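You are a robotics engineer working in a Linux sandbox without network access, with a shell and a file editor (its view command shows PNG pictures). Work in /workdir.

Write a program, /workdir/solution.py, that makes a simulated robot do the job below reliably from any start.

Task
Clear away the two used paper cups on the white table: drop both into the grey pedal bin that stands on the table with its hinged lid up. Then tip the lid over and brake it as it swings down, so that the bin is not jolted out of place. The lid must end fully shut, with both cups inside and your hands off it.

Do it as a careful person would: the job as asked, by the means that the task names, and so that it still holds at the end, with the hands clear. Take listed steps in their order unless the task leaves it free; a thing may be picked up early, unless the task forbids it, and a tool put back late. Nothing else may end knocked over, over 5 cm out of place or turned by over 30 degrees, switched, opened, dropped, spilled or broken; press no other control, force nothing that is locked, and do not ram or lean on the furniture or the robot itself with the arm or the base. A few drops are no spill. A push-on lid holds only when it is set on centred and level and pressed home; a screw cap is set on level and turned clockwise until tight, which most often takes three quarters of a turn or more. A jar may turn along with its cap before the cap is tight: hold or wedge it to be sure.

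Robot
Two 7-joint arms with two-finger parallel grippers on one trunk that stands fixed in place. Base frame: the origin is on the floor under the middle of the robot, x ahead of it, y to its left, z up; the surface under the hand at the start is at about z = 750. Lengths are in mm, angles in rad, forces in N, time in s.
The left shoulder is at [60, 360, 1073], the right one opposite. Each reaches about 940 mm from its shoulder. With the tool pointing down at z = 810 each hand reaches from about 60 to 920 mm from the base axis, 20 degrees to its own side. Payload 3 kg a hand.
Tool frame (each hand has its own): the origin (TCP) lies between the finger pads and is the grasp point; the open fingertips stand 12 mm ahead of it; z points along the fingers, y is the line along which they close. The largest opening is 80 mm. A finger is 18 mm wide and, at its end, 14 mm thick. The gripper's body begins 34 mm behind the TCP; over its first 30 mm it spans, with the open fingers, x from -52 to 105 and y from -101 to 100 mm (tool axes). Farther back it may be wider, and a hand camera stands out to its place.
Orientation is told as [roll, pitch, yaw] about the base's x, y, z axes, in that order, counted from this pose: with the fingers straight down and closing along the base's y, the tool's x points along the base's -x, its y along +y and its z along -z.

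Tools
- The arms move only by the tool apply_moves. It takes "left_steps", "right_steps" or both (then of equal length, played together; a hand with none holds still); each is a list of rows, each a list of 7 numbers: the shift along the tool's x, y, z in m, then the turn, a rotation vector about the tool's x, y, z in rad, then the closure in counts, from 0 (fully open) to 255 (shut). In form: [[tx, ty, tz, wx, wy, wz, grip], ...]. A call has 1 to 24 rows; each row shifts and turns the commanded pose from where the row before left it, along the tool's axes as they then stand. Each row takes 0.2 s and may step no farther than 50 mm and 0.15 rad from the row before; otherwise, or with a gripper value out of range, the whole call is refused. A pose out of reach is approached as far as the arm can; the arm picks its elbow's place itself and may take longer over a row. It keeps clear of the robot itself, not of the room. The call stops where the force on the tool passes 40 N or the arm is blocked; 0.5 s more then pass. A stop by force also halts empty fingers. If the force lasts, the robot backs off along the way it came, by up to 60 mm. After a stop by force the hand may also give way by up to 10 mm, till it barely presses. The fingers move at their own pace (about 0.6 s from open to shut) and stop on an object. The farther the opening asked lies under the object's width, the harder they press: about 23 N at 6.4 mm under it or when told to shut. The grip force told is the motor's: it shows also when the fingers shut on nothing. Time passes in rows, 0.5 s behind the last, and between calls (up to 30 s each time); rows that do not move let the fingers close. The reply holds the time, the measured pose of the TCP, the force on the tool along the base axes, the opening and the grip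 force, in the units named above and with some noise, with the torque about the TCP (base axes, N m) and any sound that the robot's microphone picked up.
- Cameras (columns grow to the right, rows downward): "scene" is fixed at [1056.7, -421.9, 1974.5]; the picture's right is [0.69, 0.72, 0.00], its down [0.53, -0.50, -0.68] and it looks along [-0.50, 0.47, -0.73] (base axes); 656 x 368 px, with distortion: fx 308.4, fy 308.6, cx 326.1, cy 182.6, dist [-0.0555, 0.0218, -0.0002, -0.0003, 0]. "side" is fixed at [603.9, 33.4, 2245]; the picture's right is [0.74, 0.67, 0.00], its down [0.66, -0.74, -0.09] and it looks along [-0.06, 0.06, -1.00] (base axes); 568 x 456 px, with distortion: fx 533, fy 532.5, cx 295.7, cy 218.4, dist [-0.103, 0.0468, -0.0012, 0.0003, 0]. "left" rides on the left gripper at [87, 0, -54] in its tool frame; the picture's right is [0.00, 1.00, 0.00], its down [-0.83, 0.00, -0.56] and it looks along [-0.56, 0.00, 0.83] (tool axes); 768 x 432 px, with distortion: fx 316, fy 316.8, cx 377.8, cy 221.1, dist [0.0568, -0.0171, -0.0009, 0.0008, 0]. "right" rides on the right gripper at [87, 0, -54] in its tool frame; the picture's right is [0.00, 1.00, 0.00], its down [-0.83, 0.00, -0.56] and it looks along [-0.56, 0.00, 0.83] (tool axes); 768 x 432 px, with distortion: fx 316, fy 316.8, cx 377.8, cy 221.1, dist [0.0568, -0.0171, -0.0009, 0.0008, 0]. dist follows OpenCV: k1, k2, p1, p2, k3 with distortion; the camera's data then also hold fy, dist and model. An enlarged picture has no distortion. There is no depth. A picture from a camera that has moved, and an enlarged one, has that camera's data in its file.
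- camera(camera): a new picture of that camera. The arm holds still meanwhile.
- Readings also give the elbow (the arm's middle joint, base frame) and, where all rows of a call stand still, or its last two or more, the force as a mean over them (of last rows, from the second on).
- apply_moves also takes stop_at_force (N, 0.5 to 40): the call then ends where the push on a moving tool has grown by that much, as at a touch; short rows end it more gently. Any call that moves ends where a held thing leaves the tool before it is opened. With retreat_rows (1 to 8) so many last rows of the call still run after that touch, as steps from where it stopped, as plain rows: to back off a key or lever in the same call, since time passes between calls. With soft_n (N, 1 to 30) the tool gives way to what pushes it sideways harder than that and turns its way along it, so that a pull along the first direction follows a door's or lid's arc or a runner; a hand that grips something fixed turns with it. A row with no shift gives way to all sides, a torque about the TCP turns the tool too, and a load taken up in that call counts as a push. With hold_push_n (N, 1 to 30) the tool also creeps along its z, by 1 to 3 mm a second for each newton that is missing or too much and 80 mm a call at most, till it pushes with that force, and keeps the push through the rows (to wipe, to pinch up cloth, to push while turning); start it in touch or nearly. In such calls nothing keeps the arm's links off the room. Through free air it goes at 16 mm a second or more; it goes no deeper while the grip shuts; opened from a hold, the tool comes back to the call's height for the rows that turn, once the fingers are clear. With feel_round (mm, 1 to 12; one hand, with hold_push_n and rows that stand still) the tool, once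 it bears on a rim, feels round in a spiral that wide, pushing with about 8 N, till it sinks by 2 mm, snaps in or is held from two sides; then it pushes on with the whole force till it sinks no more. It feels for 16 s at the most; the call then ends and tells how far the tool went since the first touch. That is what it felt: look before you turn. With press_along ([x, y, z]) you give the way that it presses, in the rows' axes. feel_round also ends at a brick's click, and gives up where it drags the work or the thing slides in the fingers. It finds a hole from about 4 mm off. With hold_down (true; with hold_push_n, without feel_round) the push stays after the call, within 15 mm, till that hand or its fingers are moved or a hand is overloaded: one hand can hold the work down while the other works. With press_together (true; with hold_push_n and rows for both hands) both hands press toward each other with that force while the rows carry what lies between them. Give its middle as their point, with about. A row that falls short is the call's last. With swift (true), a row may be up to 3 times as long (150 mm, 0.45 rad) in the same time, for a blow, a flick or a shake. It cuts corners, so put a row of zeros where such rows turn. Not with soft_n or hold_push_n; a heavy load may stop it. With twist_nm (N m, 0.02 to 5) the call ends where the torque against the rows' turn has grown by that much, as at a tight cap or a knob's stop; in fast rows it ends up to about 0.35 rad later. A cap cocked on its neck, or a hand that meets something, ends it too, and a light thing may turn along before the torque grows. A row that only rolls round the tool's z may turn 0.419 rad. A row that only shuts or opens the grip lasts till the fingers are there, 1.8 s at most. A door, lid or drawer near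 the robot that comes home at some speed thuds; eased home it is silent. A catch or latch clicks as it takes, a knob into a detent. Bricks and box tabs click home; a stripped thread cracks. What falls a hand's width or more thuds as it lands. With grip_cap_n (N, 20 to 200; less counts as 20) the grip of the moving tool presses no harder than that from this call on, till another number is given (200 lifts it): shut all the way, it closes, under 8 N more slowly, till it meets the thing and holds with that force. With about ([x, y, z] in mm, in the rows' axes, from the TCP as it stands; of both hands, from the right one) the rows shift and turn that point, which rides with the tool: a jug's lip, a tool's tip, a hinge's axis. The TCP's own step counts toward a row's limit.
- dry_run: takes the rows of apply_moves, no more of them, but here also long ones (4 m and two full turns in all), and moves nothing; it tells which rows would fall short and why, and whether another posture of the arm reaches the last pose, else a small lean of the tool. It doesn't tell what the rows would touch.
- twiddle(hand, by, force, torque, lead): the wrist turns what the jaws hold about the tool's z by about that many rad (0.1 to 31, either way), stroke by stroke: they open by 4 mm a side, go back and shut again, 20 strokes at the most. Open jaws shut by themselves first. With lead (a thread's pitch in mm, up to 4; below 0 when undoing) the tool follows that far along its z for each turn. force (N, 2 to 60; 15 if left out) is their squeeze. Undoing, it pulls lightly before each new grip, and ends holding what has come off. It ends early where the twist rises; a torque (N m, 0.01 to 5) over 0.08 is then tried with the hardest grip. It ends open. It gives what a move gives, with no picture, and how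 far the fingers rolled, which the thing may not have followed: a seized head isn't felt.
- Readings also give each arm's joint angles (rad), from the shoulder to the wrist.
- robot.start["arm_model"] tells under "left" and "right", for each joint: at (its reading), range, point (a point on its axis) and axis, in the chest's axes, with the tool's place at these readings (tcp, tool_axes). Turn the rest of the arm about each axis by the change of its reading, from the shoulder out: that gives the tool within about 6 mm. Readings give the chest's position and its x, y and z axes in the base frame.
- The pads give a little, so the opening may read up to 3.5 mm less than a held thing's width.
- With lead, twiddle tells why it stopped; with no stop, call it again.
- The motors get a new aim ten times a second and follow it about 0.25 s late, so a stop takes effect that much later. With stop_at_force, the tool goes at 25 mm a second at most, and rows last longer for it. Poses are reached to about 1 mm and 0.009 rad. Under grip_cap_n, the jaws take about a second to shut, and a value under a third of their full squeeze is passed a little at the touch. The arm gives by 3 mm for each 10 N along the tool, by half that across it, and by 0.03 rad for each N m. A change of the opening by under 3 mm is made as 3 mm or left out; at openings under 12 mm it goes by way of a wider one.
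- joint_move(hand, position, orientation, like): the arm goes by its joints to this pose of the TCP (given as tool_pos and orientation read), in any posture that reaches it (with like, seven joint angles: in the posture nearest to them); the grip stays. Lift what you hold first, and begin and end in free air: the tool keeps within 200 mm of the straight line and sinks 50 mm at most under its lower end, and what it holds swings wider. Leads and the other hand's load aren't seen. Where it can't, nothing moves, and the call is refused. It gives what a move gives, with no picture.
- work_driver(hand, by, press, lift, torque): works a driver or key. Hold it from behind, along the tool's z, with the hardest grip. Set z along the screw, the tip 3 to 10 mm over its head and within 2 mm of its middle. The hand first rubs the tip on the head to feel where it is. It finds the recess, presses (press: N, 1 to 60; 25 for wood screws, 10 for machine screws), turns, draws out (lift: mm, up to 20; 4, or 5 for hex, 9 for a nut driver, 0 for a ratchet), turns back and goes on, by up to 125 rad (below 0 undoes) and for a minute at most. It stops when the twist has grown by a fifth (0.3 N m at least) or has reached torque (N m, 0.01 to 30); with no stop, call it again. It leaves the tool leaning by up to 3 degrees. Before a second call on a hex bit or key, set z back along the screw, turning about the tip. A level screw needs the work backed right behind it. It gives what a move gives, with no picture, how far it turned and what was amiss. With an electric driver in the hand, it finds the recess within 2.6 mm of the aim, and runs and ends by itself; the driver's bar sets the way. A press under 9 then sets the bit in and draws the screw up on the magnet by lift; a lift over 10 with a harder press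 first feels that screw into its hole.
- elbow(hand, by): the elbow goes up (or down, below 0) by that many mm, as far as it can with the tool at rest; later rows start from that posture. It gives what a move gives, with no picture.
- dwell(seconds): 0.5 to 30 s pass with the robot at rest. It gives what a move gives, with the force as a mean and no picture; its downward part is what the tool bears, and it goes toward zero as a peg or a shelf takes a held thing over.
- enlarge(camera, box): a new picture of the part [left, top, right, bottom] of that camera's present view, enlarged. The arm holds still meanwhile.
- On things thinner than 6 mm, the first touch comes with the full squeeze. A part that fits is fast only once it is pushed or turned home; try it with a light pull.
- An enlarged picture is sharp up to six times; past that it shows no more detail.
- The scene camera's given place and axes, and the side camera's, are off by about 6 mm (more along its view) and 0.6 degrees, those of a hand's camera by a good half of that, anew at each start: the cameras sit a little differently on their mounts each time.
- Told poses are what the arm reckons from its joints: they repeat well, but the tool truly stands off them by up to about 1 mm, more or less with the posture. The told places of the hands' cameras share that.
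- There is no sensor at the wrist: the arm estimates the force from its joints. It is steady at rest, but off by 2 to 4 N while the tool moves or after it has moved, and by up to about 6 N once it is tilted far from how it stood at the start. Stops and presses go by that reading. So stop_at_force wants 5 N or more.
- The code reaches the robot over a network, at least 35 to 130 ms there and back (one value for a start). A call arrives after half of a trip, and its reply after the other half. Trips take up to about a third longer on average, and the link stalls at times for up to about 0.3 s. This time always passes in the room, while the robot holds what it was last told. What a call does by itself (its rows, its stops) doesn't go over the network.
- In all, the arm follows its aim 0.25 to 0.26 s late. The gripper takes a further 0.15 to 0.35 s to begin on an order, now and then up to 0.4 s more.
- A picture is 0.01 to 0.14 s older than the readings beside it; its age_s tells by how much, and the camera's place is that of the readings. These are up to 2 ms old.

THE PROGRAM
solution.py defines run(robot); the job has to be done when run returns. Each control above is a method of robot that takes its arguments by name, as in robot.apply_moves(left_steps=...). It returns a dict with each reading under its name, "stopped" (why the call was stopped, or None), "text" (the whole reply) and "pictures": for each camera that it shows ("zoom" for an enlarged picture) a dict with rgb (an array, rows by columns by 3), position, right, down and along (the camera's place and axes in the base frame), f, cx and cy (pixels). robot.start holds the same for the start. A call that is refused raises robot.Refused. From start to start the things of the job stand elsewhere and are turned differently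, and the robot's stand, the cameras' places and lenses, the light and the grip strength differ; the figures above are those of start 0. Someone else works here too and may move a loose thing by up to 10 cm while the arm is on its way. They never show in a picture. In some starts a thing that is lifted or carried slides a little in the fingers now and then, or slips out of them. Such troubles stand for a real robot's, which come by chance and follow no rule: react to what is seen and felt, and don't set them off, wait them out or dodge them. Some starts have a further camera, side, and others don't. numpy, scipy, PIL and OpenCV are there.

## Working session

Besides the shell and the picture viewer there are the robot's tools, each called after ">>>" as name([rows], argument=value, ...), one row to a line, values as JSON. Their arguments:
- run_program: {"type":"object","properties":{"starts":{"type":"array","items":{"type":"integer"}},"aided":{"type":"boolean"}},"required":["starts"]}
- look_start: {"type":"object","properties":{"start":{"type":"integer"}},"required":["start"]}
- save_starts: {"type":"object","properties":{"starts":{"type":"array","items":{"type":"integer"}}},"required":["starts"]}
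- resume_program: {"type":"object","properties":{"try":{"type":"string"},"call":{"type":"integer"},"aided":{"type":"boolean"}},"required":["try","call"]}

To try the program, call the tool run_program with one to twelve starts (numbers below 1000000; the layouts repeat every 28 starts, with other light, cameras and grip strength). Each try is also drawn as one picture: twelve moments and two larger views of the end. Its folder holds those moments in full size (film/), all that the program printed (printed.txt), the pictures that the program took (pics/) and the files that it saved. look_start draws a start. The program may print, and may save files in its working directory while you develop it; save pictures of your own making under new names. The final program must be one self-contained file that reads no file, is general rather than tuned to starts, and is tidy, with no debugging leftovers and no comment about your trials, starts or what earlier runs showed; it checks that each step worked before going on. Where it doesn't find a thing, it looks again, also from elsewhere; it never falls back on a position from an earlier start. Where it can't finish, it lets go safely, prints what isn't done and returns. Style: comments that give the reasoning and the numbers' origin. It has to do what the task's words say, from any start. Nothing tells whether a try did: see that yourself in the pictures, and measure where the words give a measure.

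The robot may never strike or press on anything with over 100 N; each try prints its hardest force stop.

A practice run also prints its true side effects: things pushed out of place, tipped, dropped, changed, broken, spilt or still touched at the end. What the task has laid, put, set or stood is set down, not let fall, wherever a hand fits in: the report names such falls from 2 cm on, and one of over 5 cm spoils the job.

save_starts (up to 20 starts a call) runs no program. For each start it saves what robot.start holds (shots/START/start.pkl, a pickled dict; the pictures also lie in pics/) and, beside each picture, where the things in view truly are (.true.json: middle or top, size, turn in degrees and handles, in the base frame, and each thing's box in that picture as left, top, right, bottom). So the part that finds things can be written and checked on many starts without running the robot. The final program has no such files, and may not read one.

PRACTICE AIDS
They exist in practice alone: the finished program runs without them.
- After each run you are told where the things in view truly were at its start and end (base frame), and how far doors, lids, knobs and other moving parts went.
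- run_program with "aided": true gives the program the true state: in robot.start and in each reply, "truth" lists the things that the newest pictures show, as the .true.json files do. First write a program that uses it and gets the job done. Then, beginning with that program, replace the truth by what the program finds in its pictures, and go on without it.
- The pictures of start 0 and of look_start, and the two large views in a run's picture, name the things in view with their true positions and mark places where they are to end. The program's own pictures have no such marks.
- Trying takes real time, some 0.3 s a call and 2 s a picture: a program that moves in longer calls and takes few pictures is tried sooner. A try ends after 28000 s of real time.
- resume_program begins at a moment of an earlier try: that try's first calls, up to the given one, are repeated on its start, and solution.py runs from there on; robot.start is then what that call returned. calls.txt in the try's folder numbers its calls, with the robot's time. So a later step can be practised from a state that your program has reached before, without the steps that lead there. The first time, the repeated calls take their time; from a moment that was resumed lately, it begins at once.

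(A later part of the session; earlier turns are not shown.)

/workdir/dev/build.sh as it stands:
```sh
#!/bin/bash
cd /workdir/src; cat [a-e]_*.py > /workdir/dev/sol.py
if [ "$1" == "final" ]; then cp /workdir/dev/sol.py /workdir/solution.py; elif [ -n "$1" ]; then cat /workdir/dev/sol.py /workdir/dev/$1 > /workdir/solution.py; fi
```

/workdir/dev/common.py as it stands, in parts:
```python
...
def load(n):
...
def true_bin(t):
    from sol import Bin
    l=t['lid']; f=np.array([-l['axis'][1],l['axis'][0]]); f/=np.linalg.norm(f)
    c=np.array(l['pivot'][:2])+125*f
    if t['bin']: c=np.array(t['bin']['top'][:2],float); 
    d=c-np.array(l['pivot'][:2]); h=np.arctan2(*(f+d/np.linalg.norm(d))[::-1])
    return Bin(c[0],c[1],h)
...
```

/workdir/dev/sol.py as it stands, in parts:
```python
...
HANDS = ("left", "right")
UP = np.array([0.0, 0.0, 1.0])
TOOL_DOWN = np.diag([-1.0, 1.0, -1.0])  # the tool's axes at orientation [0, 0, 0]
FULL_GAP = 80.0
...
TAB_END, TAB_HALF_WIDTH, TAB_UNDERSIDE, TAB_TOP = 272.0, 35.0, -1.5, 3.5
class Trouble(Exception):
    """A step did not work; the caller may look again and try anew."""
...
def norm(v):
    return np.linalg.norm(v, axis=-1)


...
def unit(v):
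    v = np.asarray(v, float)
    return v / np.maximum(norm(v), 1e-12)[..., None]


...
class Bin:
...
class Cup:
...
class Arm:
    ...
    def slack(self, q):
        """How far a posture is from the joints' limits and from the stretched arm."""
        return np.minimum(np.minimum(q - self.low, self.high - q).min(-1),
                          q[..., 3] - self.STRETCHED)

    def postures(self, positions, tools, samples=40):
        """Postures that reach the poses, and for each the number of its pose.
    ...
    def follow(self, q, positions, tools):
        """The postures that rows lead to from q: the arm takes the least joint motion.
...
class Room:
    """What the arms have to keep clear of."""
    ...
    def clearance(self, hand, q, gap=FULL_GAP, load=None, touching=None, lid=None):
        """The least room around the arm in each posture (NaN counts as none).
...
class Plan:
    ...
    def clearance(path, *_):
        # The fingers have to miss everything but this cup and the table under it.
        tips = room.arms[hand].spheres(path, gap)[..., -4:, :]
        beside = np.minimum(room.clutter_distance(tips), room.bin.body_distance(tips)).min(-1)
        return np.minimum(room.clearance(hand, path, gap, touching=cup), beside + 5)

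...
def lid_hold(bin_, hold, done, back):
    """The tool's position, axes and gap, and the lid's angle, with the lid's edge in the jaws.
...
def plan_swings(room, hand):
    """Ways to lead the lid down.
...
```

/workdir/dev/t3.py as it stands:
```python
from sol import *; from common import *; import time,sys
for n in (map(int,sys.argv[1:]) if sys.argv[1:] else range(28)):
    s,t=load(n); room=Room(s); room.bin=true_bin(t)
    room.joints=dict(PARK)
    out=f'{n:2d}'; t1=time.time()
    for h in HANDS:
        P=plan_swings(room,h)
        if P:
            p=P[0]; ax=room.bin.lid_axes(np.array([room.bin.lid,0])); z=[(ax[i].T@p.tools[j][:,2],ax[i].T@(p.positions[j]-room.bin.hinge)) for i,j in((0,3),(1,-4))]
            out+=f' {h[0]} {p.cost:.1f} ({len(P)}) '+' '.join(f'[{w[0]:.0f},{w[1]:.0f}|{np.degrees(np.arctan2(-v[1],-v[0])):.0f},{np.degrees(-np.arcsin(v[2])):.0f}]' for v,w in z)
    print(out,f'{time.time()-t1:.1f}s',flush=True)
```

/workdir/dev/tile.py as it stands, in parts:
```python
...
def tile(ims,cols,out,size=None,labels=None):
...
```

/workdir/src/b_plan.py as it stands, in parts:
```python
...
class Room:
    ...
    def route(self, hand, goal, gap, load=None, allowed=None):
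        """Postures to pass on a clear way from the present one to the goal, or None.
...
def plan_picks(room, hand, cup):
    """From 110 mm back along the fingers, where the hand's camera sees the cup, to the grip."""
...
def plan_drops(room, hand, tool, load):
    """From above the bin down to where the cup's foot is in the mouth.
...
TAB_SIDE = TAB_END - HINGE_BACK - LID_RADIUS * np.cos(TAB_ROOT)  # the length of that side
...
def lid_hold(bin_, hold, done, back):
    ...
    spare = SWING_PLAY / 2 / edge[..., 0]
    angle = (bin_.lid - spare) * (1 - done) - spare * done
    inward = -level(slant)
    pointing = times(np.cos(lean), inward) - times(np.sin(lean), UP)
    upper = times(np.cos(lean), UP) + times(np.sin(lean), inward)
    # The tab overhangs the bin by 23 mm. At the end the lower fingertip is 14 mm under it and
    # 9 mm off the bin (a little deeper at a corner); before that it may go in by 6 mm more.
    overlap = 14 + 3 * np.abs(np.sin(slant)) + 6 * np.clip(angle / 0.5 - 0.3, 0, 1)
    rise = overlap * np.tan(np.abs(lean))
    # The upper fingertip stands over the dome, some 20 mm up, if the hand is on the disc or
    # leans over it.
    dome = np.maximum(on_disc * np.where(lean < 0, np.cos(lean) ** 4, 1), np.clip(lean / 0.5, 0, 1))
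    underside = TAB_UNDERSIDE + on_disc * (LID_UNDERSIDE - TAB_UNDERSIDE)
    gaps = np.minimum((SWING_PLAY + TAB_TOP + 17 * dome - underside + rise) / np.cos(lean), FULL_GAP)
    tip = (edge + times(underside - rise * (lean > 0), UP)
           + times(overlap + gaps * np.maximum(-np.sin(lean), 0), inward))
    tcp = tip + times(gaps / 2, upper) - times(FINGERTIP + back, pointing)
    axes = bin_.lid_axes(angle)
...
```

```bash
cd /workdir/dev; cat > t4.py <<'E'
import sol; from sol import *; from common import *; import sys
np.set_printoptions(precision=2,suppress=True,linewidth=170)
def dbg(room,hand,positions,tools,gaps,costs,clearance,least,ample):
    arm=room.arms[hand]
    q,way=arm.postures(positions[0],tools[0]); print(hand,'ways',len(costs),'starts',len(q))
    k=np.random.default_rng(0).permutation(len(q))[:4000]; q,way=q[k],way[k]
    path=arm.follow(q,positions[:,way],tools[:,way]); free=clearance(path,slice(None),way)
    ok=~np.isnan(path).any((0,2)); sl=arm.slack(path).min(0); jump=np.abs(np.diff(path,axis=0)).max((0,2))
    print(' follow ok',ok.sum(),'slack',(sl>0.1).sum(),'jump',(jump<.45).sum(),'free',(free.min(0)>8).sum(),'slack&free',((sl>0.1)&(free.min(0)>8)).sum(), 'slack&jump',((sl>0.1)&(jump<.45)).sum())
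    sc=np.nan_to_num(np.minimum(np.minimum(sl*80,free.min(0)),(0.65-jump)*40),nan=-99); i=np.argmax(sc); print(costs[way[i]],sl[i],jump[i]); print(np.c_[path[:,i],free[:,i]][::3])
    return []
sol.best_plans=dbg
for n,h in ((7,'right'),(1,'right')):
    s,t=load(n); room=Room(s); room.bin=true_bin(t); room.joints=dict(PARK); plan_swings(room,h)
s,t=load(21); room=Room(s); room.bin=true_bin(t); room.joints=dict(PARK)
for lean in (0,15,28,40):
  for sl in (-55,-68,-80,-90):
    for flip in (1,-1):
        hold=np.array([[-35,np.radians(sl),np.radians(lean),flip]]); p,T,g,a=lid_hold(room.bin,hold,1.0,0.0)
        q,_=room.arms['left'].postures(p,T,80)
        if len(q): print(lean,sl,flip,len(q),room.clearance('left',q,touching=room.bin,lid=0.).max().round(),room.arms['left'].slack(q).max().round(2))
E
python3 t4.py
```

```text
right ways 294 starts 4128
 follow ok 3190 slack 1111 jump 3187 free 12 slack&free 0 slack&jump 1109
2.437762125318857 0.3926490555436275 0.11633986758823615
[[ 2.24 -1.31 -1.28  1.22 -0.77  1.1  -0.72 27.82]
 [ 2.36 -1.34 -1.34  1.16 -0.8   1.02 -0.71 14.15]
 [ 2.29 -1.28 -1.34  1.31 -0.89  0.96 -0.73 19.62]
 [ 2.23 -1.21 -1.34  1.48 -0.99  0.86 -0.7  20.58]
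 [ 2.17 -1.13 -1.35  1.64 -1.13  0.76 -0.63 19.82]
 [ 2.13 -1.01 -1.4   1.78 -1.3   0.64 -0.51 17.64]
 [ 2.13 -0.87 -1.47  1.88 -1.54  0.54 -0.3   7.98]
 [ 2.09 -0.71 -1.48  2.   -1.86  0.51  0.03 17.87]
 [ 2.09 -0.63 -1.48  2.12 -2.19  0.62  0.3  27.14]
 [ 2.19 -0.6  -1.59  2.21 -2.46  0.82  0.48 24.03]
 [ 1.97 -0.57 -1.36  2.35 -2.41  0.84  0.49 61.53]]
right ways 500 starts 4260
 follow ok 3530 slack 786 jump 3530 free 1388 slack&free 594 slack&jump 786
1.8395770316020232 0.21878083071160015 0.12605230976766935
[[-0.49  0.43  0.68  1.01  0.64  1.43  1.79 64.95]
 [-0.42  0.43  0.69  1.12  0.63  1.28  1.77 16.96]
 [-0.61  0.16  0.74  1.45  0.87  1.25  1.46 18.58]
 [-0.71 -0.09  0.71  1.71  1.1   1.3   1.16 20.37]
 [-0.71 -0.3   0.63  1.94  1.25  1.36  0.88 21.43]
 [-0.67 -0.47  0.57  2.15  1.33  1.38  0.64 20.63]
 [-0.62 -0.6   0.53  2.34  1.4   1.35  0.4  21.07]
 [-0.58 -0.7   0.53  2.51  1.47  1.3   0.16 22.82]
 [-0.54 -0.77  0.57  2.66  1.58  1.21 -0.09 24.48]
 [-0.52 -0.76  0.66  2.76  1.76  1.1  -0.37 19.91]
 [-0.52 -0.87  0.52  2.82  1.63  1.2  -0.32 50.6 ]]
0 -90 1 15 -31.0 0.35
0 -90 -1 16 -5.0 0.34
15 -90 1 8 -26.0 0.15
15 -90 -1 9 -6.0 0.15
```

```bash
cd /workdir/src; python3 - <<'E'
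s=open('b_plan.py').read()
s=s.replace("""    rise = overlap * np.tan(np.abs(lean))
""","""    # In the nook at the tab's root the finger's sides bear first, and the palm needs the room.
    overlap -= 9 * np.clip(1 - np.abs(np.abs(place) - TAB_HALF_WIDTH - TAB_SIDE) / TAB_SIDE, 0, 1)
    rise = overlap * np.tan(np.abs(lean))
""")
open('b_plan.py','w').write(s)
E
cat > d_move.py <<'E'
# ---------------------------------------------------------------------------- moving

class Hands:
    """The robot's controls, with the room's model kept up to date."""

    def __init__(self, robot, room):
        self.robot, self.room = robot, room
        self.readings = {}
        self.note(robot.start)

    def note(self, reply):
        self.readings.update(reply)
        for hand in HANDS:
            self.room.joints[hand] = np.array(self.readings[f"{hand}_joint angles"])
        return reply

    def pose(self, hand):
        tool = Rotation.from_euler("xyz", self.readings[f"{hand}_orientation"]).as_matrix()
        return np.array(self.readings[f"{hand}_tool_pos"]), tool @ TOOL_DOWN

    def gap(self, hand):
        return self.readings[f"{hand}_finger_gap"]

    def call(self, control, **arguments):
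        try:
            reply = self.note(getattr(self.robot, control)(**arguments))
        except self.robot.Refused as refusal:
            raise Trouble(f"{control} was refused: {refusal}") from None
        if reply["stopped"]:
            raise Trouble(f"{control} was stopped: {reply['stopped']}")

    def travel(self, hand, way):
        """Goes by the joints, in legs so short that the arm has no other way to choose."""
        arm, last = self.room.arms[hand], self.room.joints[hand]
        for goal in way:
            length = norm(np.diff(arm.pose(np.linspace(last, goal, 10))[0], axis=0)).sum()
            legs = 1 + int(max(norm(goal - last) / 1.2, length / 300))
            for q in np.linspace(last, goal, legs + 1)[1:]:
                position, tool = arm.pose(q)
                angles = Rotation.from_matrix(tool @ TOOL_DOWN).as_euler("xyz")
                self.call("joint_move", hand=hand, position=position.tolist(),
                          orientation=angles.tolist(), like=q.tolist())
            last = goal

    def begin(self, plans, load=None, allowed=None):
        """Goes to the first posture of the best plan to which there is a way."""
        for plan in plans[:24:3]:
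            way = self.room.route(plan.hand, plan.posture, self.gap(plan.hand), load, allowed)
            if way is not None:
                self.travel(plan.hand, way)
                return plan
        raise Trouble("no clear way for the arm")

    def rows(self, hand, positions, tools, gaps, speed):
        """Rows through the poses, at this many mm a second and at most 0.5 rad a second."""
        here, facing = self.pose(hand)
        rows = []
        for position, tool, gap in zip(positions, tools, gaps):
            shift = position - here
            rotation = Rotation.from_matrix(facing.T @ tool).as_rotvec()
            count = 1 + int(max(norm(shift) / (0.2 * speed), norm(rotation) / 0.1))
            closure = int(round(255 * (1 - gap / FULL_GAP)))
            for _ in range(count):
                rows.append([*(facing.T @ shift / count / 1000).tolist(),
                             *(rotation / count).tolist(), closure])
                facing = facing @ Rotation.from_rotvec(rotation / count).as_matrix()
            here = position
        return rows

    def lead(self, hand, positions, tools, gaps, speed, **options):
        """Leads the tool in straight lines through the poses."""
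        first = 0
        while first < len(positions):
            # Each call starts from the measured pose, so that errors do not add up.
            for end in range(len(positions), first, -1):
                rows = self.rows(hand, positions[first:end], tools[first:end], gaps[first:end],
                                 speed)
                if len(rows) <= 24:
                    break
            for i in range(0, len(rows), 24):
                self.call("apply_moves", **{f"{hand}_steps": rows[i:i + 24]}, **options)
            if norm(self.pose(hand)[0] - positions[end - 1]) > 6:
                raise Trouble("the arm fell short")
            first = end

    def grip(self, hand, gap):
        """The rows that stand still cover the gripper's delay of up to 0.75 s."""
        row = [0, 0, 0, 0, 0, 0, int(round(255 * (1 - gap / FULL_GAP)))]
        self.call("apply_moves", **{f"{hand}_steps": [row] * 4})


E
cat > ../dev/tail1.py <<'E'
import pickle
def run(robot):
    room=Room(robot.start); H=Hands(robot,room); T=robot.start['truth']
    l=[t for t in T if 'lid' in t['name']][0]; f=unit([-l['axis'][1],l['axis'][0],0]); c=np.array(l['pivot'])+125*f
    room.bin=Bin(c[0],c[1],np.arctan2(f[1],f[0])); room.cups=[Cup(*t['centre'][:2]) for t in T if t['name']=='paper cup']
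    log=[]; note=H.note
    def note2(r):
        extra={k:v for k,v in r.items() if not k.startswith(('left','right','chest')) and k not in('text','truth','pictures','clock','stopped')}
        if extra or r['stopped']: print('   ',r['clock'],r['stopped'],extra)
        return note(r)
    H.note=note2
    def pic(cam,tag):
        r=robot.camera(camera=cam); log.append((tag,r)); print(tag,r['clock'],H.gap(cam) if cam in HANDS else '',H.readings.get(cam+'_wrist_force'),[(t['name'][:5],t.get('centre') or t.get('top'),t.get('tilt',t.get('now'))) for t in r['truth'] if t['name'] in('paper cup','pedal bin lid','bin')])
    PARK=np.array([-0.5,-0.5,0,1.25,0,2.0,0.])
    def park(h): H.travel(h,room.route(h,PARK,80.))
    try:
        for h in HANDS: park(h); pic(h,'park')
        for cup in list(room.cups):
            opts=[]
            for h in HANDS:
                P=plan_picks(room,h,cup)
                if P:
                    p=P[0]; D=plan_drops(room,h,p.tools[-1],p.tools[-1].T@(cup.middle-p.positions[-1]))
                    if D: opts.append((p.cost+D[0].cost,h,P))
            _,h,P=min(opts)
            H.grip(h,50.); p=H.begin(P); pic(h,'pre')
            H.lead(h,p.positions[1:],p.tools[1:],p.gaps[1:],100); pic(h,'down')
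            H.grip(h,0.); pic(h,'closed')
            load=p.tools[-1].T@(cup.middle-p.positions[-1]); room.cups.remove(cup)
            H.lead(h,[p.positions[-1]+110*UP],[p.tools[-1]],[0.],100); pic(h,'lifted')
            d=H.begin(plan_drops(room,h,p.tools[-1],load),load); pic(h,'over')
            H.lead(h,d.positions[1:],d.tools[1:],d.gaps[1:],100)
            H.grip(h,50.); H.lead(h,[d.positions[0]],[d.tools[0]],[50.],100); pic(h,'dropped')
            park(h)
        P=sorted(plan_swings(room,'left')+plan_swings(room,'right'),key=lambda p:p.cost)
        H.grip(P[0].hand,80.); p=H.begin([x for x in P if x.hand==P[0].hand]); h=p.hand; pic(h,'lidpre')
        H.lead(h,p.positions[1:4],p.tools[1:4],[80.]*3,50); pic(h,'lidin'); H.grip(h,p.gaps[3])
        for a,b,v in ((4,8,60),(8,14,80),(14,24,80),(24,28,25)):
            H.lead(h,p.positions[a:b],p.tools[a:b],p.gaps[a:b],v); pic(h,f'swing{b}')
        H.lead(h,p.positions[28:],p.tools[28:],p.gaps[28:],50); pic(h,'out'); park(h); pic(h,'end')
    except Trouble as e: print('TROUBLE',e); pic('scene','t'); pic('left','t'); pic('right','t')
    pickle.dump(log,open('log.pkl','wb'))
E
../dev/build.sh tail1.py; cd ../dev; python3 t3.py 7 0 13
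```

```text
 7 r 4.6 (315) [188,95|57,-2] [269,16|20,-2] 3.8s
 0 r 3.3 (341) [223,-60|-53,-1] [269,-32|-40,-2] 1.9s
13 r 3.8 (572) [188,-95|-57,-2] [269,-32|-40,-2] 3.6s
```

>>> run_program(starts=[2], aided=true)

```text
start 2: the program crashed; ended at 2 s after 3 calls; force stops 0; side effects: none; picture: runs/005_start2/film.png
truly, at the start (base frame, mm): paper cup middle [395.0, -226.0, 793.0], turned 72.0 degrees; bin top [624.0, -6.0, 774.0], turned 171.0 degrees; paper cup middle [357.0, 191.0, 793.0], turned 42.0 degrees; pedal bin lid middle [600.0, -152.0, 1224.0], turned to 94.0 degrees (shut 0.0, open 94.0)
truly, at the end (base frame, mm): paper cup middle [395.0, -226.0, 793.0], turned 72.0 degrees; bin top [624.0, -6.0, 774.0], turned 171.0 degrees; paper cup middle [357.0, 191.0, 793.0], turned 42.0 degrees; pedal bin lid middle [600.0, -152.0, 1224.0], turned to 94.0 degrees (shut 0.0, open 94.0)
truly, parts that move: pedal bin lid turns from 0 (shut) to 94 (open) degrees: 94 at the start, 94 to 94 on the way, 94 at the end
Traceback (most recent call last):
  File "solution.py", line 783, in run
    for h in HANDS: park(h); pic(h,'park')
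                             ~~~^^^^^^^^^^
  File "solution.py", line 779, in pic
    r=robot.camera(camera=cam); log.append((tag,r)); print(tag,r['clock'],H.gap(cam) if cam in HANDS else '',H.readings.get(cam+'_wrist_force'),[(t['name'][:5],t.get('centre') or t.get('top'),t.get('tilt',t.get('now'))) for t in r['truth'] if t['name'] in('paper cup','pedal bin lid','bin')])
                                                               ~^^^^^^^^^
KeyError: 'clock'
```

```bash
cd /workdir/dev; sed -i "s/print(tag,r\['clock'\]/print(tag,H.readings['clock']/" tail1.py; ./build.sh tail1.py
```

```text
(no output)
```

>>> run_program(starts=[2], aided=true)

```text
start 2: the program ran to its end; ended at 123 s after 83 calls; force stops 0; side effects: none; picture: runs/006_start2/film.png
truly, at the start (base frame, mm): paper cup middle [395.0, -226.0, 793.0], turned 72.0 degrees; bin top [624.0, -6.0, 774.0], turned 171.0 degrees; paper cup middle [357.0, 191.0, 793.0], turned 42.0 degrees; pedal bin lid middle [600.0, -152.0, 1224.0], turned to 94.0 degrees (shut 0.0, open 94.0)
truly, at the end (base frame, mm): paper cup middle [564.0, -3.0, 805.0], turned 94.0 degrees; bin top [624.0, -6.0, 774.0], turned 171.0 degrees; paper cup middle [689.0, -8.0, 805.0], turned 173.0 degrees; pedal bin lid middle [624.0, -5.0, 1113.0], turned to -0.0 degrees (shut 0.0, open 94.0)
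truly, parts that move: pedal bin lid turns from 0 (shut) to 94 (open) degrees: 94 at the start, -0 to 94 on the way, -0 at the end; pedal turns from 0 (shut) to 6 (open) degrees: -0 at the start, -0 to -0 on the way, -0 at the end
l', [600.0, -152.0, 1224.0], 94.0)]
down 63.6 49.9 [-0.5, 1.0, 0.9] [('paper', [564.0, -2.0, 804.0], 82), ('bin', [624.0, -6.0, 774.0], None), ('paper', [357.0, 191.0, 793.0], 0), ('pedal', [600.0, -152.0, 1224.0], 94.0)]
closed 65.6 4.3 [0.6, 0.0, 2.6] [('paper', [564.0, -2.0, 804.0], 82), ('bin', [624.0, -6.0, 774.0], None), ('paper', [360.0, 192.0, 793.0], 2), ('pedal', [600.0, -152.0, 1224.0], 94.0)]
lifted 68.2 4.3 [0.8, 2.1, 0.2] [('paper', [564.0, -2.0, 804.0], 82), ('bin', [624.0, -6.0, 774.0], None), ('paper', [357.0, 192.0, 901.0], 2), ('pedal', [600.0, -152.0, 1224.0], 94.0)]
over 75.2 4.3 [-0.7, 0.8, 0.1] [('paper', [564.0, -2.0, 804.0], 82), ('bin', [624.0, -6.0, 774.0], None), ('paper', [623.0, -4.0, 1187.0], 2), ('pedal', [600.0, -152.0, 1224.0], 94.0)]
    78.6 None {'heard': 'thud'}
dropped 79.9 49.9 [0.0, 1.2, 0.9] [('paper', [564.0, -3.0, 805.0], 82), ('bin', [624.0, -6.0, 774.0], None), ('paper', [689.0, -8.0, 805.0], 82), ('pedal', [600.0, -152.0, 1224.0], 94.0)]
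lidpre 96.6 80.0 [1.0, 0.7, 0.1] [('paper', [564.0, -3.0, 805.0], 82), ('bin', [624.0, -6.0, 774.0], None), ('paper', [689.0, -8.0, 805.0], 82), ('pedal', [600.0, -152.0, 1224.0], 94.0)]
lidin 99.8 80.0 [-0.3, 2.9, -0.6] [('paper', [564.0, -3.0, 805.0], 82), ('bin', [624.0, -6.0, 774.0], None), ('paper', [689.0, -8.0, 805.0], 82), ('pedal', [600.0, -152.0, 1224.0], 94.0)]
swing8 103.9 25.0 [1.0, 0.9, -1.1] [('paper', [564.0, -3.0, 805.0], 82), ('bin', [624.0, -6.0, 774.0], None), ('paper', [689.0, -8.0, 805.0], 82), ('pedal', [605.0, -121.0, 1226.0], 79.8)]
swing14 106.9 25.0 [-0.9, 2.9, -3.4] [('paper', [564.0, -3.0, 805.0], 82), ('bin', [624.0, -6.0, 774.0], None), ('paper', [689.0, -8.0, 805.0], 82), ('pedal', [614.0, -64.0, 1207.0], 51.9)]
swing24 111.5 25.0 [-0.2, 2.7, -3.3] [('paper', [564.0, -3.0, 805.0], 82), ('bin', [624.0, -6.0, 774.0], None), ('paper', [689.0, -8.0, 805.0], 82), ('pedal', [623.0, -11.0, 1141.0], 13.0)]
swing28 115.3 25.0 [0.5, 3.7, -4.3] [('paper', [564.0, -3.0, 805.0], 82), ('bin', [624.0, -6.0, 774.0], None), ('paper', [689.0, -8.0, 805.0], 82), ('pedal', [624.0, -5.0, 1113.0], -0.0)]
out 117.1 25.0 [1.3, 6.4, -2.8] [('paper', [564.0, -3.0, 805.0], 82), ('bin', [624.0, -6.0, 774.0], None), ('paper', [689.0, -8.0, 805.0], 82), ('pedal', [624.0, -5.0, 1113.0], -0.0)]
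end 122.9 25.0 [-0.3, 0.9, -1.1] [('paper', [564.0, -3.0, 805.0], 82), ('bin', [624.0, -6.0, 774.0], None), ('paper', [689.0, -8.0, 805.0], 82), ('pedal', [624.0, -5.0, 1113.0], -0.0)]
```

```bash
cd /workdir/dev; grep -E "^(closed|lifted|over|   )" ../runs/006_start2/printed.txt | cut -c1-90; python3 -c "
import pickle; from tile import *
L=pickle.load(open('../runs/006_start2/log.pkl','rb'))
L=[l for l in L if l[0]!='park']
sel=[0,1,2,3,4,5,11,12,13,15,17,19]
tile([np.clip(list(L[i][1]['pictures'].values())[0]['rgb'][:,:,::-1]*1.2,0,255).astype('uint8') for i in sel],3,'t.png',600,[L[i][0] for i in sel])"
```

```text
closed 25.9 3.9 [-2.5, 0.1, 1.4] [('paper', [392.0, -226.0, 793.0], 1), ('bin', [624.0, -6
lifted 27.7 3.9 [-0.8, 0.2, 0.3] [('paper', [393.0, -227.0, 900.0], 2), ('bin', [624.0, -6
over 39.1 3.9 [1.9, 0.6, -0.5] [('paper', [622.0, -6.0, 1187.0], 2), ('bin', [624.0, -6.0,
    43.3 None {'heard': 'thud'}
closed 65.6 4.3 [0.6, 0.0, 2.6] [('paper', [564.0, -2.0, 804.0], 82), ('bin', [624.0, -6.0
lifted 68.2 4.3 [0.8, 2.1, 0.2] [('paper', [564.0, -2.0, 804.0], 82), ('bin', [624.0, -6.0
over 75.2 4.3 [-0.7, 0.8, 0.1] [('paper', [564.0, -2.0, 804.0], 82), ('bin', [624.0, -6.0,
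    78.6 None {'heard': 'thud'}
```

View /workdir/dev/t.png

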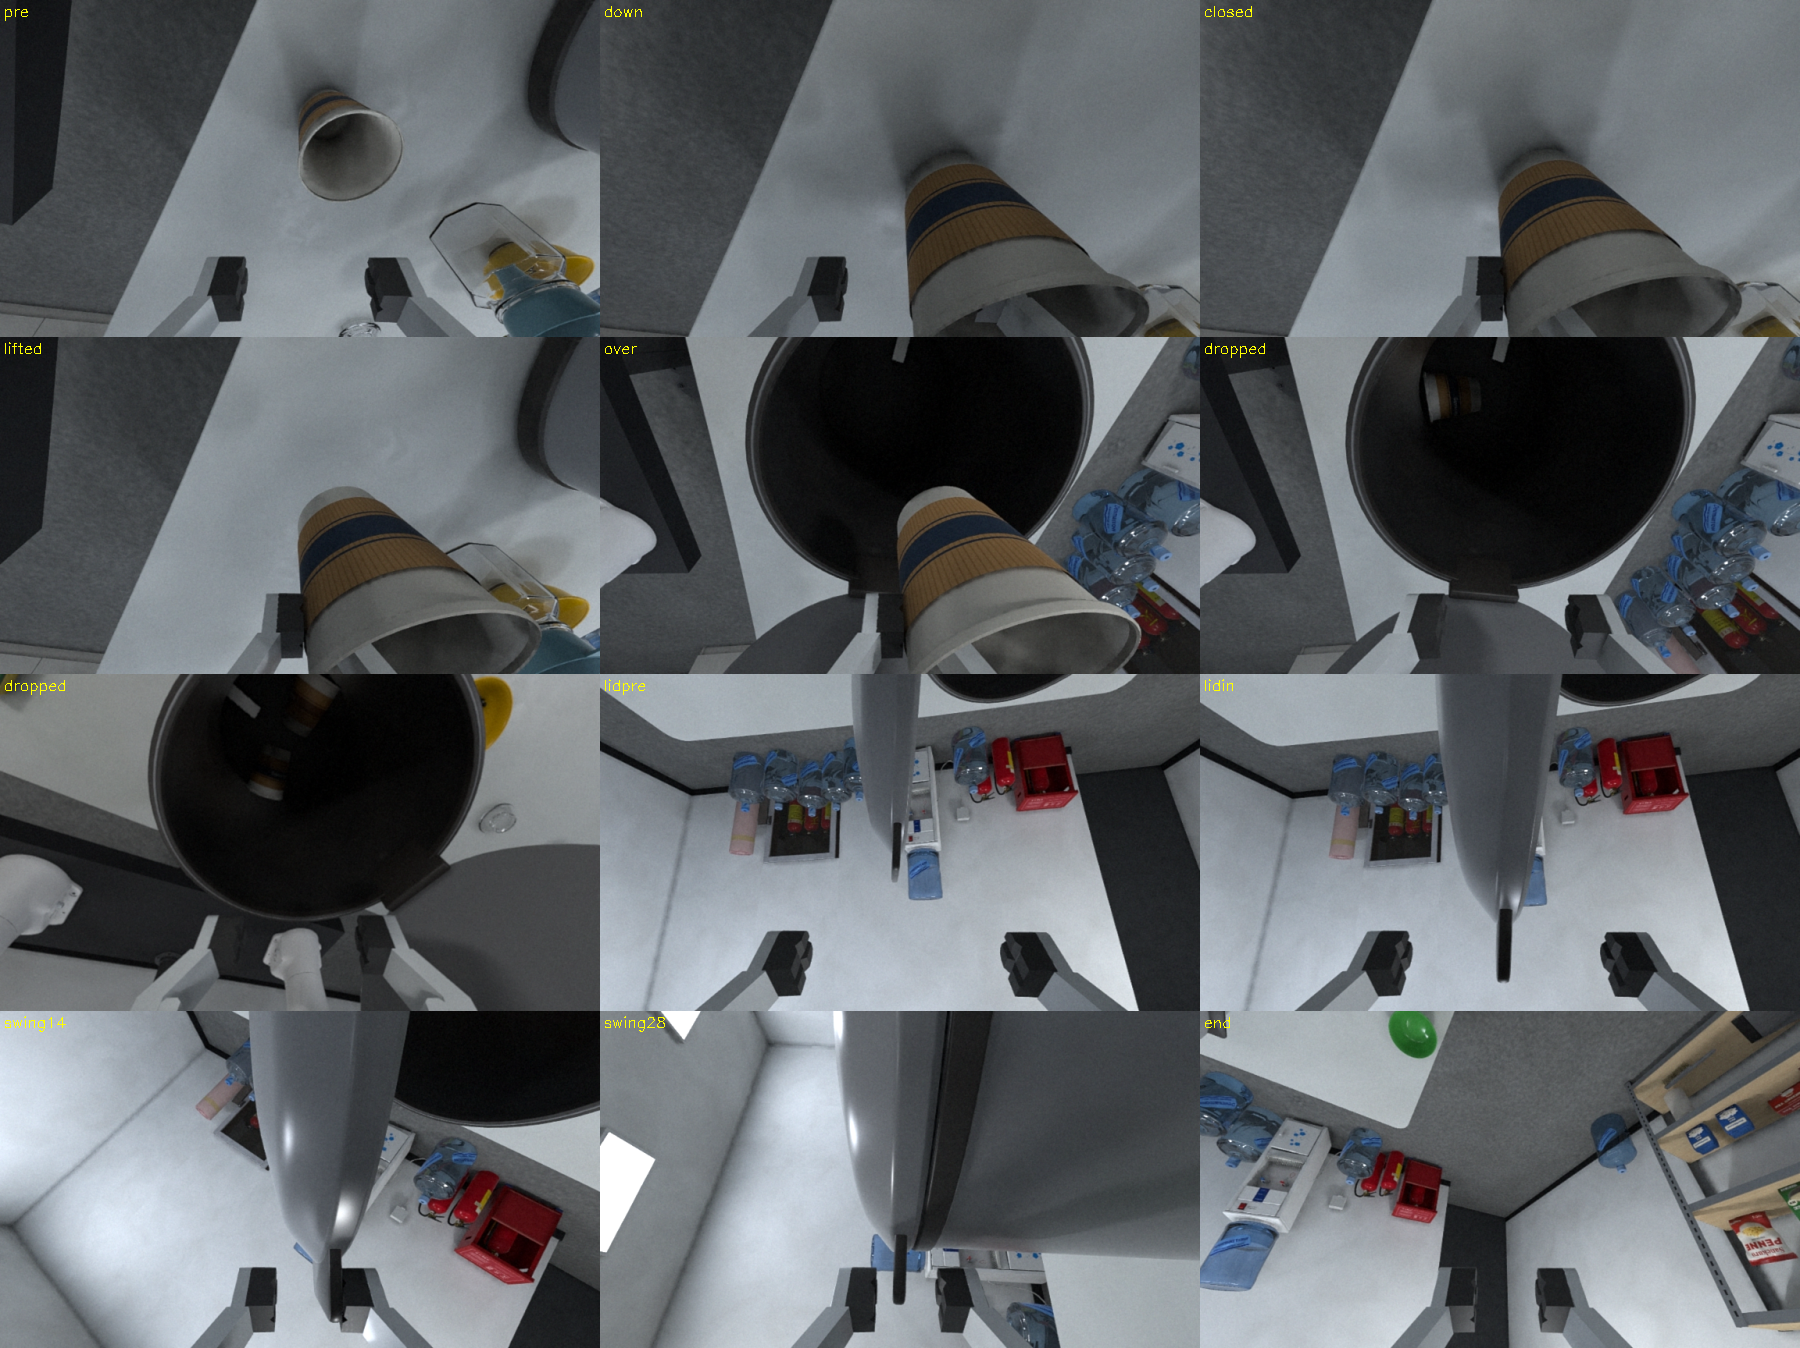

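```bash
cd /workdir/dev; python3 - <<'E'
s=open('tail1.py').read()
s=s.replace("def run(robot):","""import builtins
_out=open('out.txt','w')
def print(*a,**k): builtins.print(*a,file=_out,flush=True)
def run(robot):""")
s=s.replace("for h in HANDS: park(h); pic(h,'park')","for h in HANDS: park(h)").replace("; pic(h,'down')","").replace("; pic(h,'lidin')","")
s=s.replace("l=[t for t in T","l=[t for t in T").replace("[(t['name'][:5],t.get('centre') or t.get('top'),t.get('tilt',t.get('now')))","[(t['name'][:3],*map(int,t.get('centre') or t.get('top')),t.get('tilt',t.get('now')))")
open('tail1.py','w').write(s)
E
./build.sh tail1.py
```

```text
(no output)
```

>>> run_program(starts=[1,7,13,16,10,25], aided=true)

```text
start 1: the program ran to its end; ended at 21 s after 15 calls; force stops 0; side effects: paper cup is still touched; picture: runs/007_start1/film.png
truly, at the start (base frame, mm): paper cup middle [273.0, -124.0, 793.0], turned -9.0 degrees; bin top [605.0, -164.0, 774.0], turned -87.0 degrees; paper cup middle [364.0, 200.0, 793.0], turned -79.0 degrees; pedal bin lid middle [753.0, -156.0, 1224.0], turned to 94.0 degrees (shut 0.0, open 94.0)
truly, at the end (base frame, mm): paper cup middle [328.0, -106.0, 788.0], turned -9.0 degrees; bin top [605.0, -164.0, 774.0], turned -87.0 degrees; paper cup middle [364.0, 200.0, 793.0], turned -79.0 degrees; pedal bin lid middle [753.0, -156.0, 1224.0], turned to 94.0 degrees (shut 0.0, open 94.0); pedal middle [455.0, -172.0, 789.0], turned to -0.0 degrees (shut 0.0, open 6.0); pedal bin middle [605.0, -164.0, 922.0], turned -87.0 degrees; funnel middle [577.0, -370.0, 856.0], turned -90.0 degrees; glass jar middle [577.0, -374.0, 806.0], turned -95.0 degrees
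truly, parts that move: pedal bin lid turns from 0 (shut) to 94 (open) degrees: 94 at the start, 94 to 94 on the way, 94 at the end; pedal turns from 0 (shut) to 6 (open) degrees: -0 at the start, -0 to -0 on the way, -0 at the end

start 7: the program ran to its end; ended at 18 s after 13 calls; force stops 0; side effects: none; picture: runs/007_start7/film.png
truly, at the start (base frame, mm): paper cup middle [308.0, -424.0, 793.0], turned -175.0 degrees; bin top [782.0, -114.0, 774.0], turned -120.0 degrees; paper cup middle [318.0, 198.0, 793.0], turned 65.0 degrees; pedal bin lid middle [911.0, -187.0, 1224.0], turned to 94.0 degrees (shut 0.0, open 94.0)
truly, at the end (base frame, mm): paper cup middle [308.0, -424.0, 793.0], turned -175.0 degrees; bin top [782.0, -114.0, 774.0], turned -120.0 degrees; paper cup middle [318.0, 198.0, 793.0], turned 65.0 degrees; pedal bin lid middle [911.0, -187.0, 1224.0], turned to 94.0 degrees (shut 0.0, open 94.0); funnel middle [627.0, -420.0, 856.0], turned -90.0 degrees; glass jar middle [627.0, -424.0, 806.0], turned -95.0 degrees; pedal middle [651.0, -40.0, 789.0], turned to -0.0 degrees (shut 0.0, open 6.0); pedal bin middle [782.0, -114.0, 922.0], turned -120.0 degrees; bowl middle [752.0, -435.0, 779.0], turned -90.0 degrees
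truly, parts that move: pedal bin lid turns from 0 (shut) to 94 (open) degrees: 94 at the start, 94 to 94 on the way, 94 at the end; pedal turns from 0 (shut) to 6 (open) degrees: -0 at the start, -0 to -0 on the way, -0 at the end

start 13: the program ran to its end; ended at 20 s after 16 calls; force stops 0; side effects: none; picture: runs/007_start13/film.png
truly, at the start (base frame, mm): paper cup middle [444.0, -226.0, 793.0], turned -108.0 degrees; bin top [861.0, 12.0, 774.0], turned 8.0 degrees; paper cup middle [597.0, -17.0, 793.0], turned 14.0 degrees; pedal bin lid middle [839.0, 158.0, 1224.0], turned to 94.0 degrees (shut 0.0, open 94.0)
truly, at the end (base frame, mm): paper cup middle [450.0, -237.0, 793.0], turned -110.0 degrees; bin top [861.0, 12.0, 774.0], turned 8.0 degrees; paper cup middle [597.0, -17.0, 793.0], turned 14.0 degrees; pedal bin lid middle [839.0, 158.0, 1224.0], turned to 94.0 degrees (shut 0.0, open 94.0); funnel middle [677.0, -370.0, 856.0], turned -90.0 degrees; glass jar middle [677.0, -374.0, 806.0], turned -95.0 degrees; bowl middle [802.0, -385.0, 779.0], turned -90.0 degrees
truly, parts that move: pedal bin lid turns from 0 (shut) to 94 (open) degrees: 94 at the start, 94 to 94 on the way, 94 at the end; pedal turns from 0 (shut) to 6 (open) degrees: -0 at the start, -0 to -0 on the way, -0 at the end

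start 16: the program ran to its end; ended at 109 s after 73 calls; force stops 0; side effects: none; picture: runs/007_start16/film.png
truly, at the start (base frame, mm): paper cup middle [986.0, 339.0, 793.0], turned 46.0 degrees; bin top [698.0, -56.0, 774.0], turned -97.0 degrees; paper cup middle [809.0, -292.0, 793.0], turned 91.0 degrees; pedal bin lid middle [845.0, -74.0, 1224.0], turned to 94.0 degrees (shut 0.0, open 94.0)
truly, at the end (base frame, mm): paper cup middle [725.0, -90.0, 805.0], turned 53.0 degrees; bin top [698.0, -56.0, 774.0], turned -97.0 degrees; paper cup middle [681.0, -2.0, 805.0], turned -159.0 degrees; pedal bin lid middle [697.0, -56.0, 1113.0], turned to -0.0 degrees (shut 0.0, open 94.0)
truly, parts that move: pedal bin lid turns from 0 (shut) to 94 (open) degrees: 94 at the start, -0 to 94 on the way, -0 at the end; pedal turns from 0 (shut) to 6 (open) degrees: -0 at the start, -0 to -0 on the way, -0 at the end

start 10: the program ran to its end; ended at 108 s after 72 calls; force stops 0; side effects: none; picture: runs/007_start10/film.png
truly, at the start (base frame, mm): paper cup middle [835.0, -152.0, 793.0], turned 159.0 degrees; bin top [321.0, -602.0, 774.0], turned -98.0 degrees; paper cup middle [867.0, -580.0, 793.0], turned -74.0 degrees; pedal bin lid middle [468.0, -622.0, 1224.0], turned to 94.0 degrees (shut 0.0, open 94.0)
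truly, at the end (base frame, mm): paper cup middle [261.0, -630.0, 804.0], turned 119.0 degrees; bin top [321.0, -602.0, 774.0], turned -98.0 degrees; paper cup middle [364.0, -564.0, 805.0], turned -21.0 degrees; pedal bin lid middle [320.0, -602.0, 1113.0], turned to -0.0 degrees (shut 0.0, open 94.0)
truly, parts that move: pedal bin lid turns from 0 (shut) to 94 (open) degrees: 94 at the start, -0 to 94 on the way, -0 at the end; pedal turns from 0 (shut) to 6 (open) degrees: -0 at the start, -0 to -0 on the way, -0 at the end

start 25: the program ran to its end; ended at 18 s after 15 calls; force stops 0; side effects: funnel is still touched; picture: runs/007_start25/film.png
truly, at the start (base frame, mm): paper cup middle [438.0, -176.0, 793.0], turned -43.0 degrees; bin top [725.0, 94.0, 774.0], turned -81.0 degrees; paper cup middle [510.0, 187.0, 793.0], turned -16.0 degrees; pedal bin lid middle [871.0, 116.0, 1224.0], turned to 94.0 degrees (shut 0.0, open 94.0)
truly, at the end (base frame, mm): paper cup middle [438.0, -176.0, 793.0], turned -43.0 degrees; bin top [725.0, 94.0, 774.0], turned -81.0 degrees; paper cup middle [510.0, 187.0, 793.0], turned -16.0 degrees; pedal bin lid middle [871.0, 116.0, 1224.0], turned to 94.0 degrees (shut 0.0, open 94.0); glass jar middle [578.0, -175.0, 806.0], turned -95.0 degrees; funnel middle [581.0, -183.0, 858.0], turned -88.0 degrees; bowl middle [702.0, -185.0, 779.0], turned -90.0 degrees; pedal middle [577.0, 71.0, 789.0], turned to -0.0 degrees (shut 0.0, open 6.0); glass stopper middle [602.0, -463.0, 772.0], turned -90.0 degrees; pedal bin middle [725.0, 94.0, 922.0], turned -81.0 degrees
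truly, parts that move: pedal bin lid turns from 0 (shut) to 94 (open) degrees: 94 at the start, 94 to 94 on the way, 94 at the end; pedal turns from 0 (shut) to 6 (open) degrees: -0 at the start, -0 to -0 on the way, -0 at the end
```

```bash
cd /workdir/runs; for n in 1 7 13 25; do echo == $n; cut -c1-200 007_start$n/out.txt; done; grep -E "^(closed|swing|   )" 007_start16/out.txt | cut -c1-200; cd ../dev; python3 -c "
import pickle; from tile import *
ims=[]
for n in (1,7,13):
    L=pickle.load(open(f'../runs/007_start{n}/log.pkl','rb'))
    ims+=[np.clip(list(L[i][1]['pictures'].values())[0]['rgb'][:,:,::-1]*1.2,0,255).astype('uint8') for i in (0,-3,-1)]
tile(ims,3,'t.png',560)"
```

```text
== 1
pre 18.4 49.9 [0.2, -0.5, 0.0] [('pap', 273, -124, 793, 0), ('bin', 605, -164, 774, None), ('pap', 364, 200, 793, 0), ('ped', 753, -156, 1224, 94.0)]
TROUBLE the arm fell short
t 20.7  None [('pap', 328, -106, 788, 8), ('bin', 605, -164, 774, None), ('pap', 364, 200, 793, 0), ('ped', 753, -156, 1224, 94.0)]
t 20.7 50.4 [1.5, -8.6, 34.7] [('pap', 328, -106, 788, 8), ('bin', 605, -164, 774, None), ('pap', 364, 200, 793, 0), ('ped', 753, -156, 1224, 94.0)]
t 20.7 80.1 [0.2, -0.5, -2.4] [('pap', 328, -106, 788, 8), ('bin', 605, -164, 774, None), ('pap', 364, 200, 793, 0), ('ped', 753, -156, 1224, 94.0)]
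== 7
TROUBLE joint_move was refused: it found no way there; nothing moved
t 17.4  None [('pap', 308, -424, 793, 0), ('bin', 782, -114, 774, None), ('pap', 318, 198, 793, 0), ('ped', 911, -187, 1224, 94.0)]
t 17.4 50.0 [-0.5, -0.9, 1.1] [('pap', 308, -424, 793, 0), ('bin', 782, -114, 774, None), ('pap', 318, 198, 793, 0), ('ped', 911, -187, 1224, 94.0)]
t 17.4 80.0 [-1.2, 1.1, 0.6] [('pap', 308, -424, 793, 0), ('bin', 782, -114, 774, None), ('pap', 318, 198, 793, 0), ('ped', 911, -187, 1224, 94.0)]
== 13
pre 13.8 50.0 [0.7, 1.5, -3.9] [('pap', 444, -226, 793, 0), ('bin', 861, 12, 774, None), ('pap', 597, -17, 793, 0), ('ped', 839, 158, 1224, 94.0)]
closed 18.2 3.7 [-1.9, 0.4, 1.3] [('pap', 445, -228, 793, 1), ('bin', 861, 12, 774, None), ('pap', 597, -17, 793, 0), ('ped', 839, 158, 1224, 94.0)]
    20.2 stopped in row 6 (right hand): the held thing left the tool; the commanded pose is now the measured one {'stopped in row 6 (right hand)': 'the held thing left the tool; the commanded pose is 
TROUBLE apply_moves was stopped: stopped in row 6 (right hand): the held thing left the tool; the commanded pose is now the measured one
t 20.2  None [('pap', 450, -237, 793, 0), ('bin', 861, 12, 774, None), ('pap', 597, -17, 793, 0), ('ped', 839, 158, 1224, 94.0)]
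t 20.2 79.9 [-1.2, -1.2, 0.5] [('pap', 450, -237, 793, 0), ('bin', 861, 12, 774, None), ('pap', 597, -17, 793, 0), ('ped', 839, 158, 1224, 94.0)]
t 20.2 0.0 [0.9, 0.1, -2.0] [('pap', 450, -237, 793, 0), ('bin', 861, 12, 774, None), ('pap', 597, -17, 793, 0), ('ped', 839, 158, 1224, 94.0)]
== 25
pre 15.9 50.0 [1.0, -0.7, 0.6] [('pap', 438, -176, 793, 0), ('bin', 725, 94, 774, None), ('pap', 510, 187, 793, 0), ('ped', 871, 116, 1224, 94.0)]
TROUBLE the arm fell short
t 18.1  None [('pap', 438, -176, 793, 0), ('bin', 725, 94, 774, None), ('pap', 510, 187, 793, 0), ('ped', 871, 116, 1224, 94.0)]
t 18.1 50.0 [2.0, 7.6, 35.2] [('pap', 438, -176, 793, 0), ('bin', 725, 94, 774, None), ('pap', 510, 187, 793, 0), ('ped', 871, 116, 1224, 94.0)]
t 18.1 80.1 [-1.3, -2.3, 0.5] [('pap', 438, -176, 793, 0), ('bin', 725, 94, 774, None), ('pap', 510, 187, 793, 0), ('ped', 871, 116, 1224, 94.0)]
closed 19.2 4.0 [1.3, -1.0, 0.6] [('pap', 996, 340, 803, 29), ('bin', 698, -56, 774, None), ('pap', 809, -292, 793, 0), ('ped', 845, -74, 1224, 94.0)]
    32.6 None {'heard': 'thud'}
closed 52.4 4.3 [-0.8, -2.6, 1.2] [('pap', 727, -81, 805, 82), ('bin', 698, -56, 774, None), ('pap', 809, -294, 793, 1), ('ped', 845, -74, 1224, 94.0)]
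    66.0 None {'heard': 'thud'}
swing8 88.6 44.3 [-1.5, -0.2, 1.2] [('pap', 726, -91, 804, 82), ('bin', 698, -56, 774, None), ('pap', 681, -2, 805, 82), ('ped', 815, -70, 1226, 80.4)]
swing14 91.6 34.2 [-3.4, 1.0, -0.7] [('pap', 726, -91, 804, 82), ('bin', 698, -56, 774, None), ('pap', 681, -2, 805, 82), ('ped', 758, -63, 1208, 52.8)]
swing24 96.3 29.9 [-3.2, 0.2, -1.6] [('pap', 725, -90, 805, 82), ('bin', 698, -56, 774, None), ('pap', 681, -2, 805, 82), ('ped', 703, -57, 1141, 12.9)]
    100.1 None {'heard': 'thud'}
swing28 100.1 37.1 [-5.1, 0.8, -0.1] [('pap', 725, -90, 805, 82), ('bin', 698, -56, 774, None), ('pap', 681, -2, 805, 82), ('ped', 697, -56, 1113, -0.0)]
```

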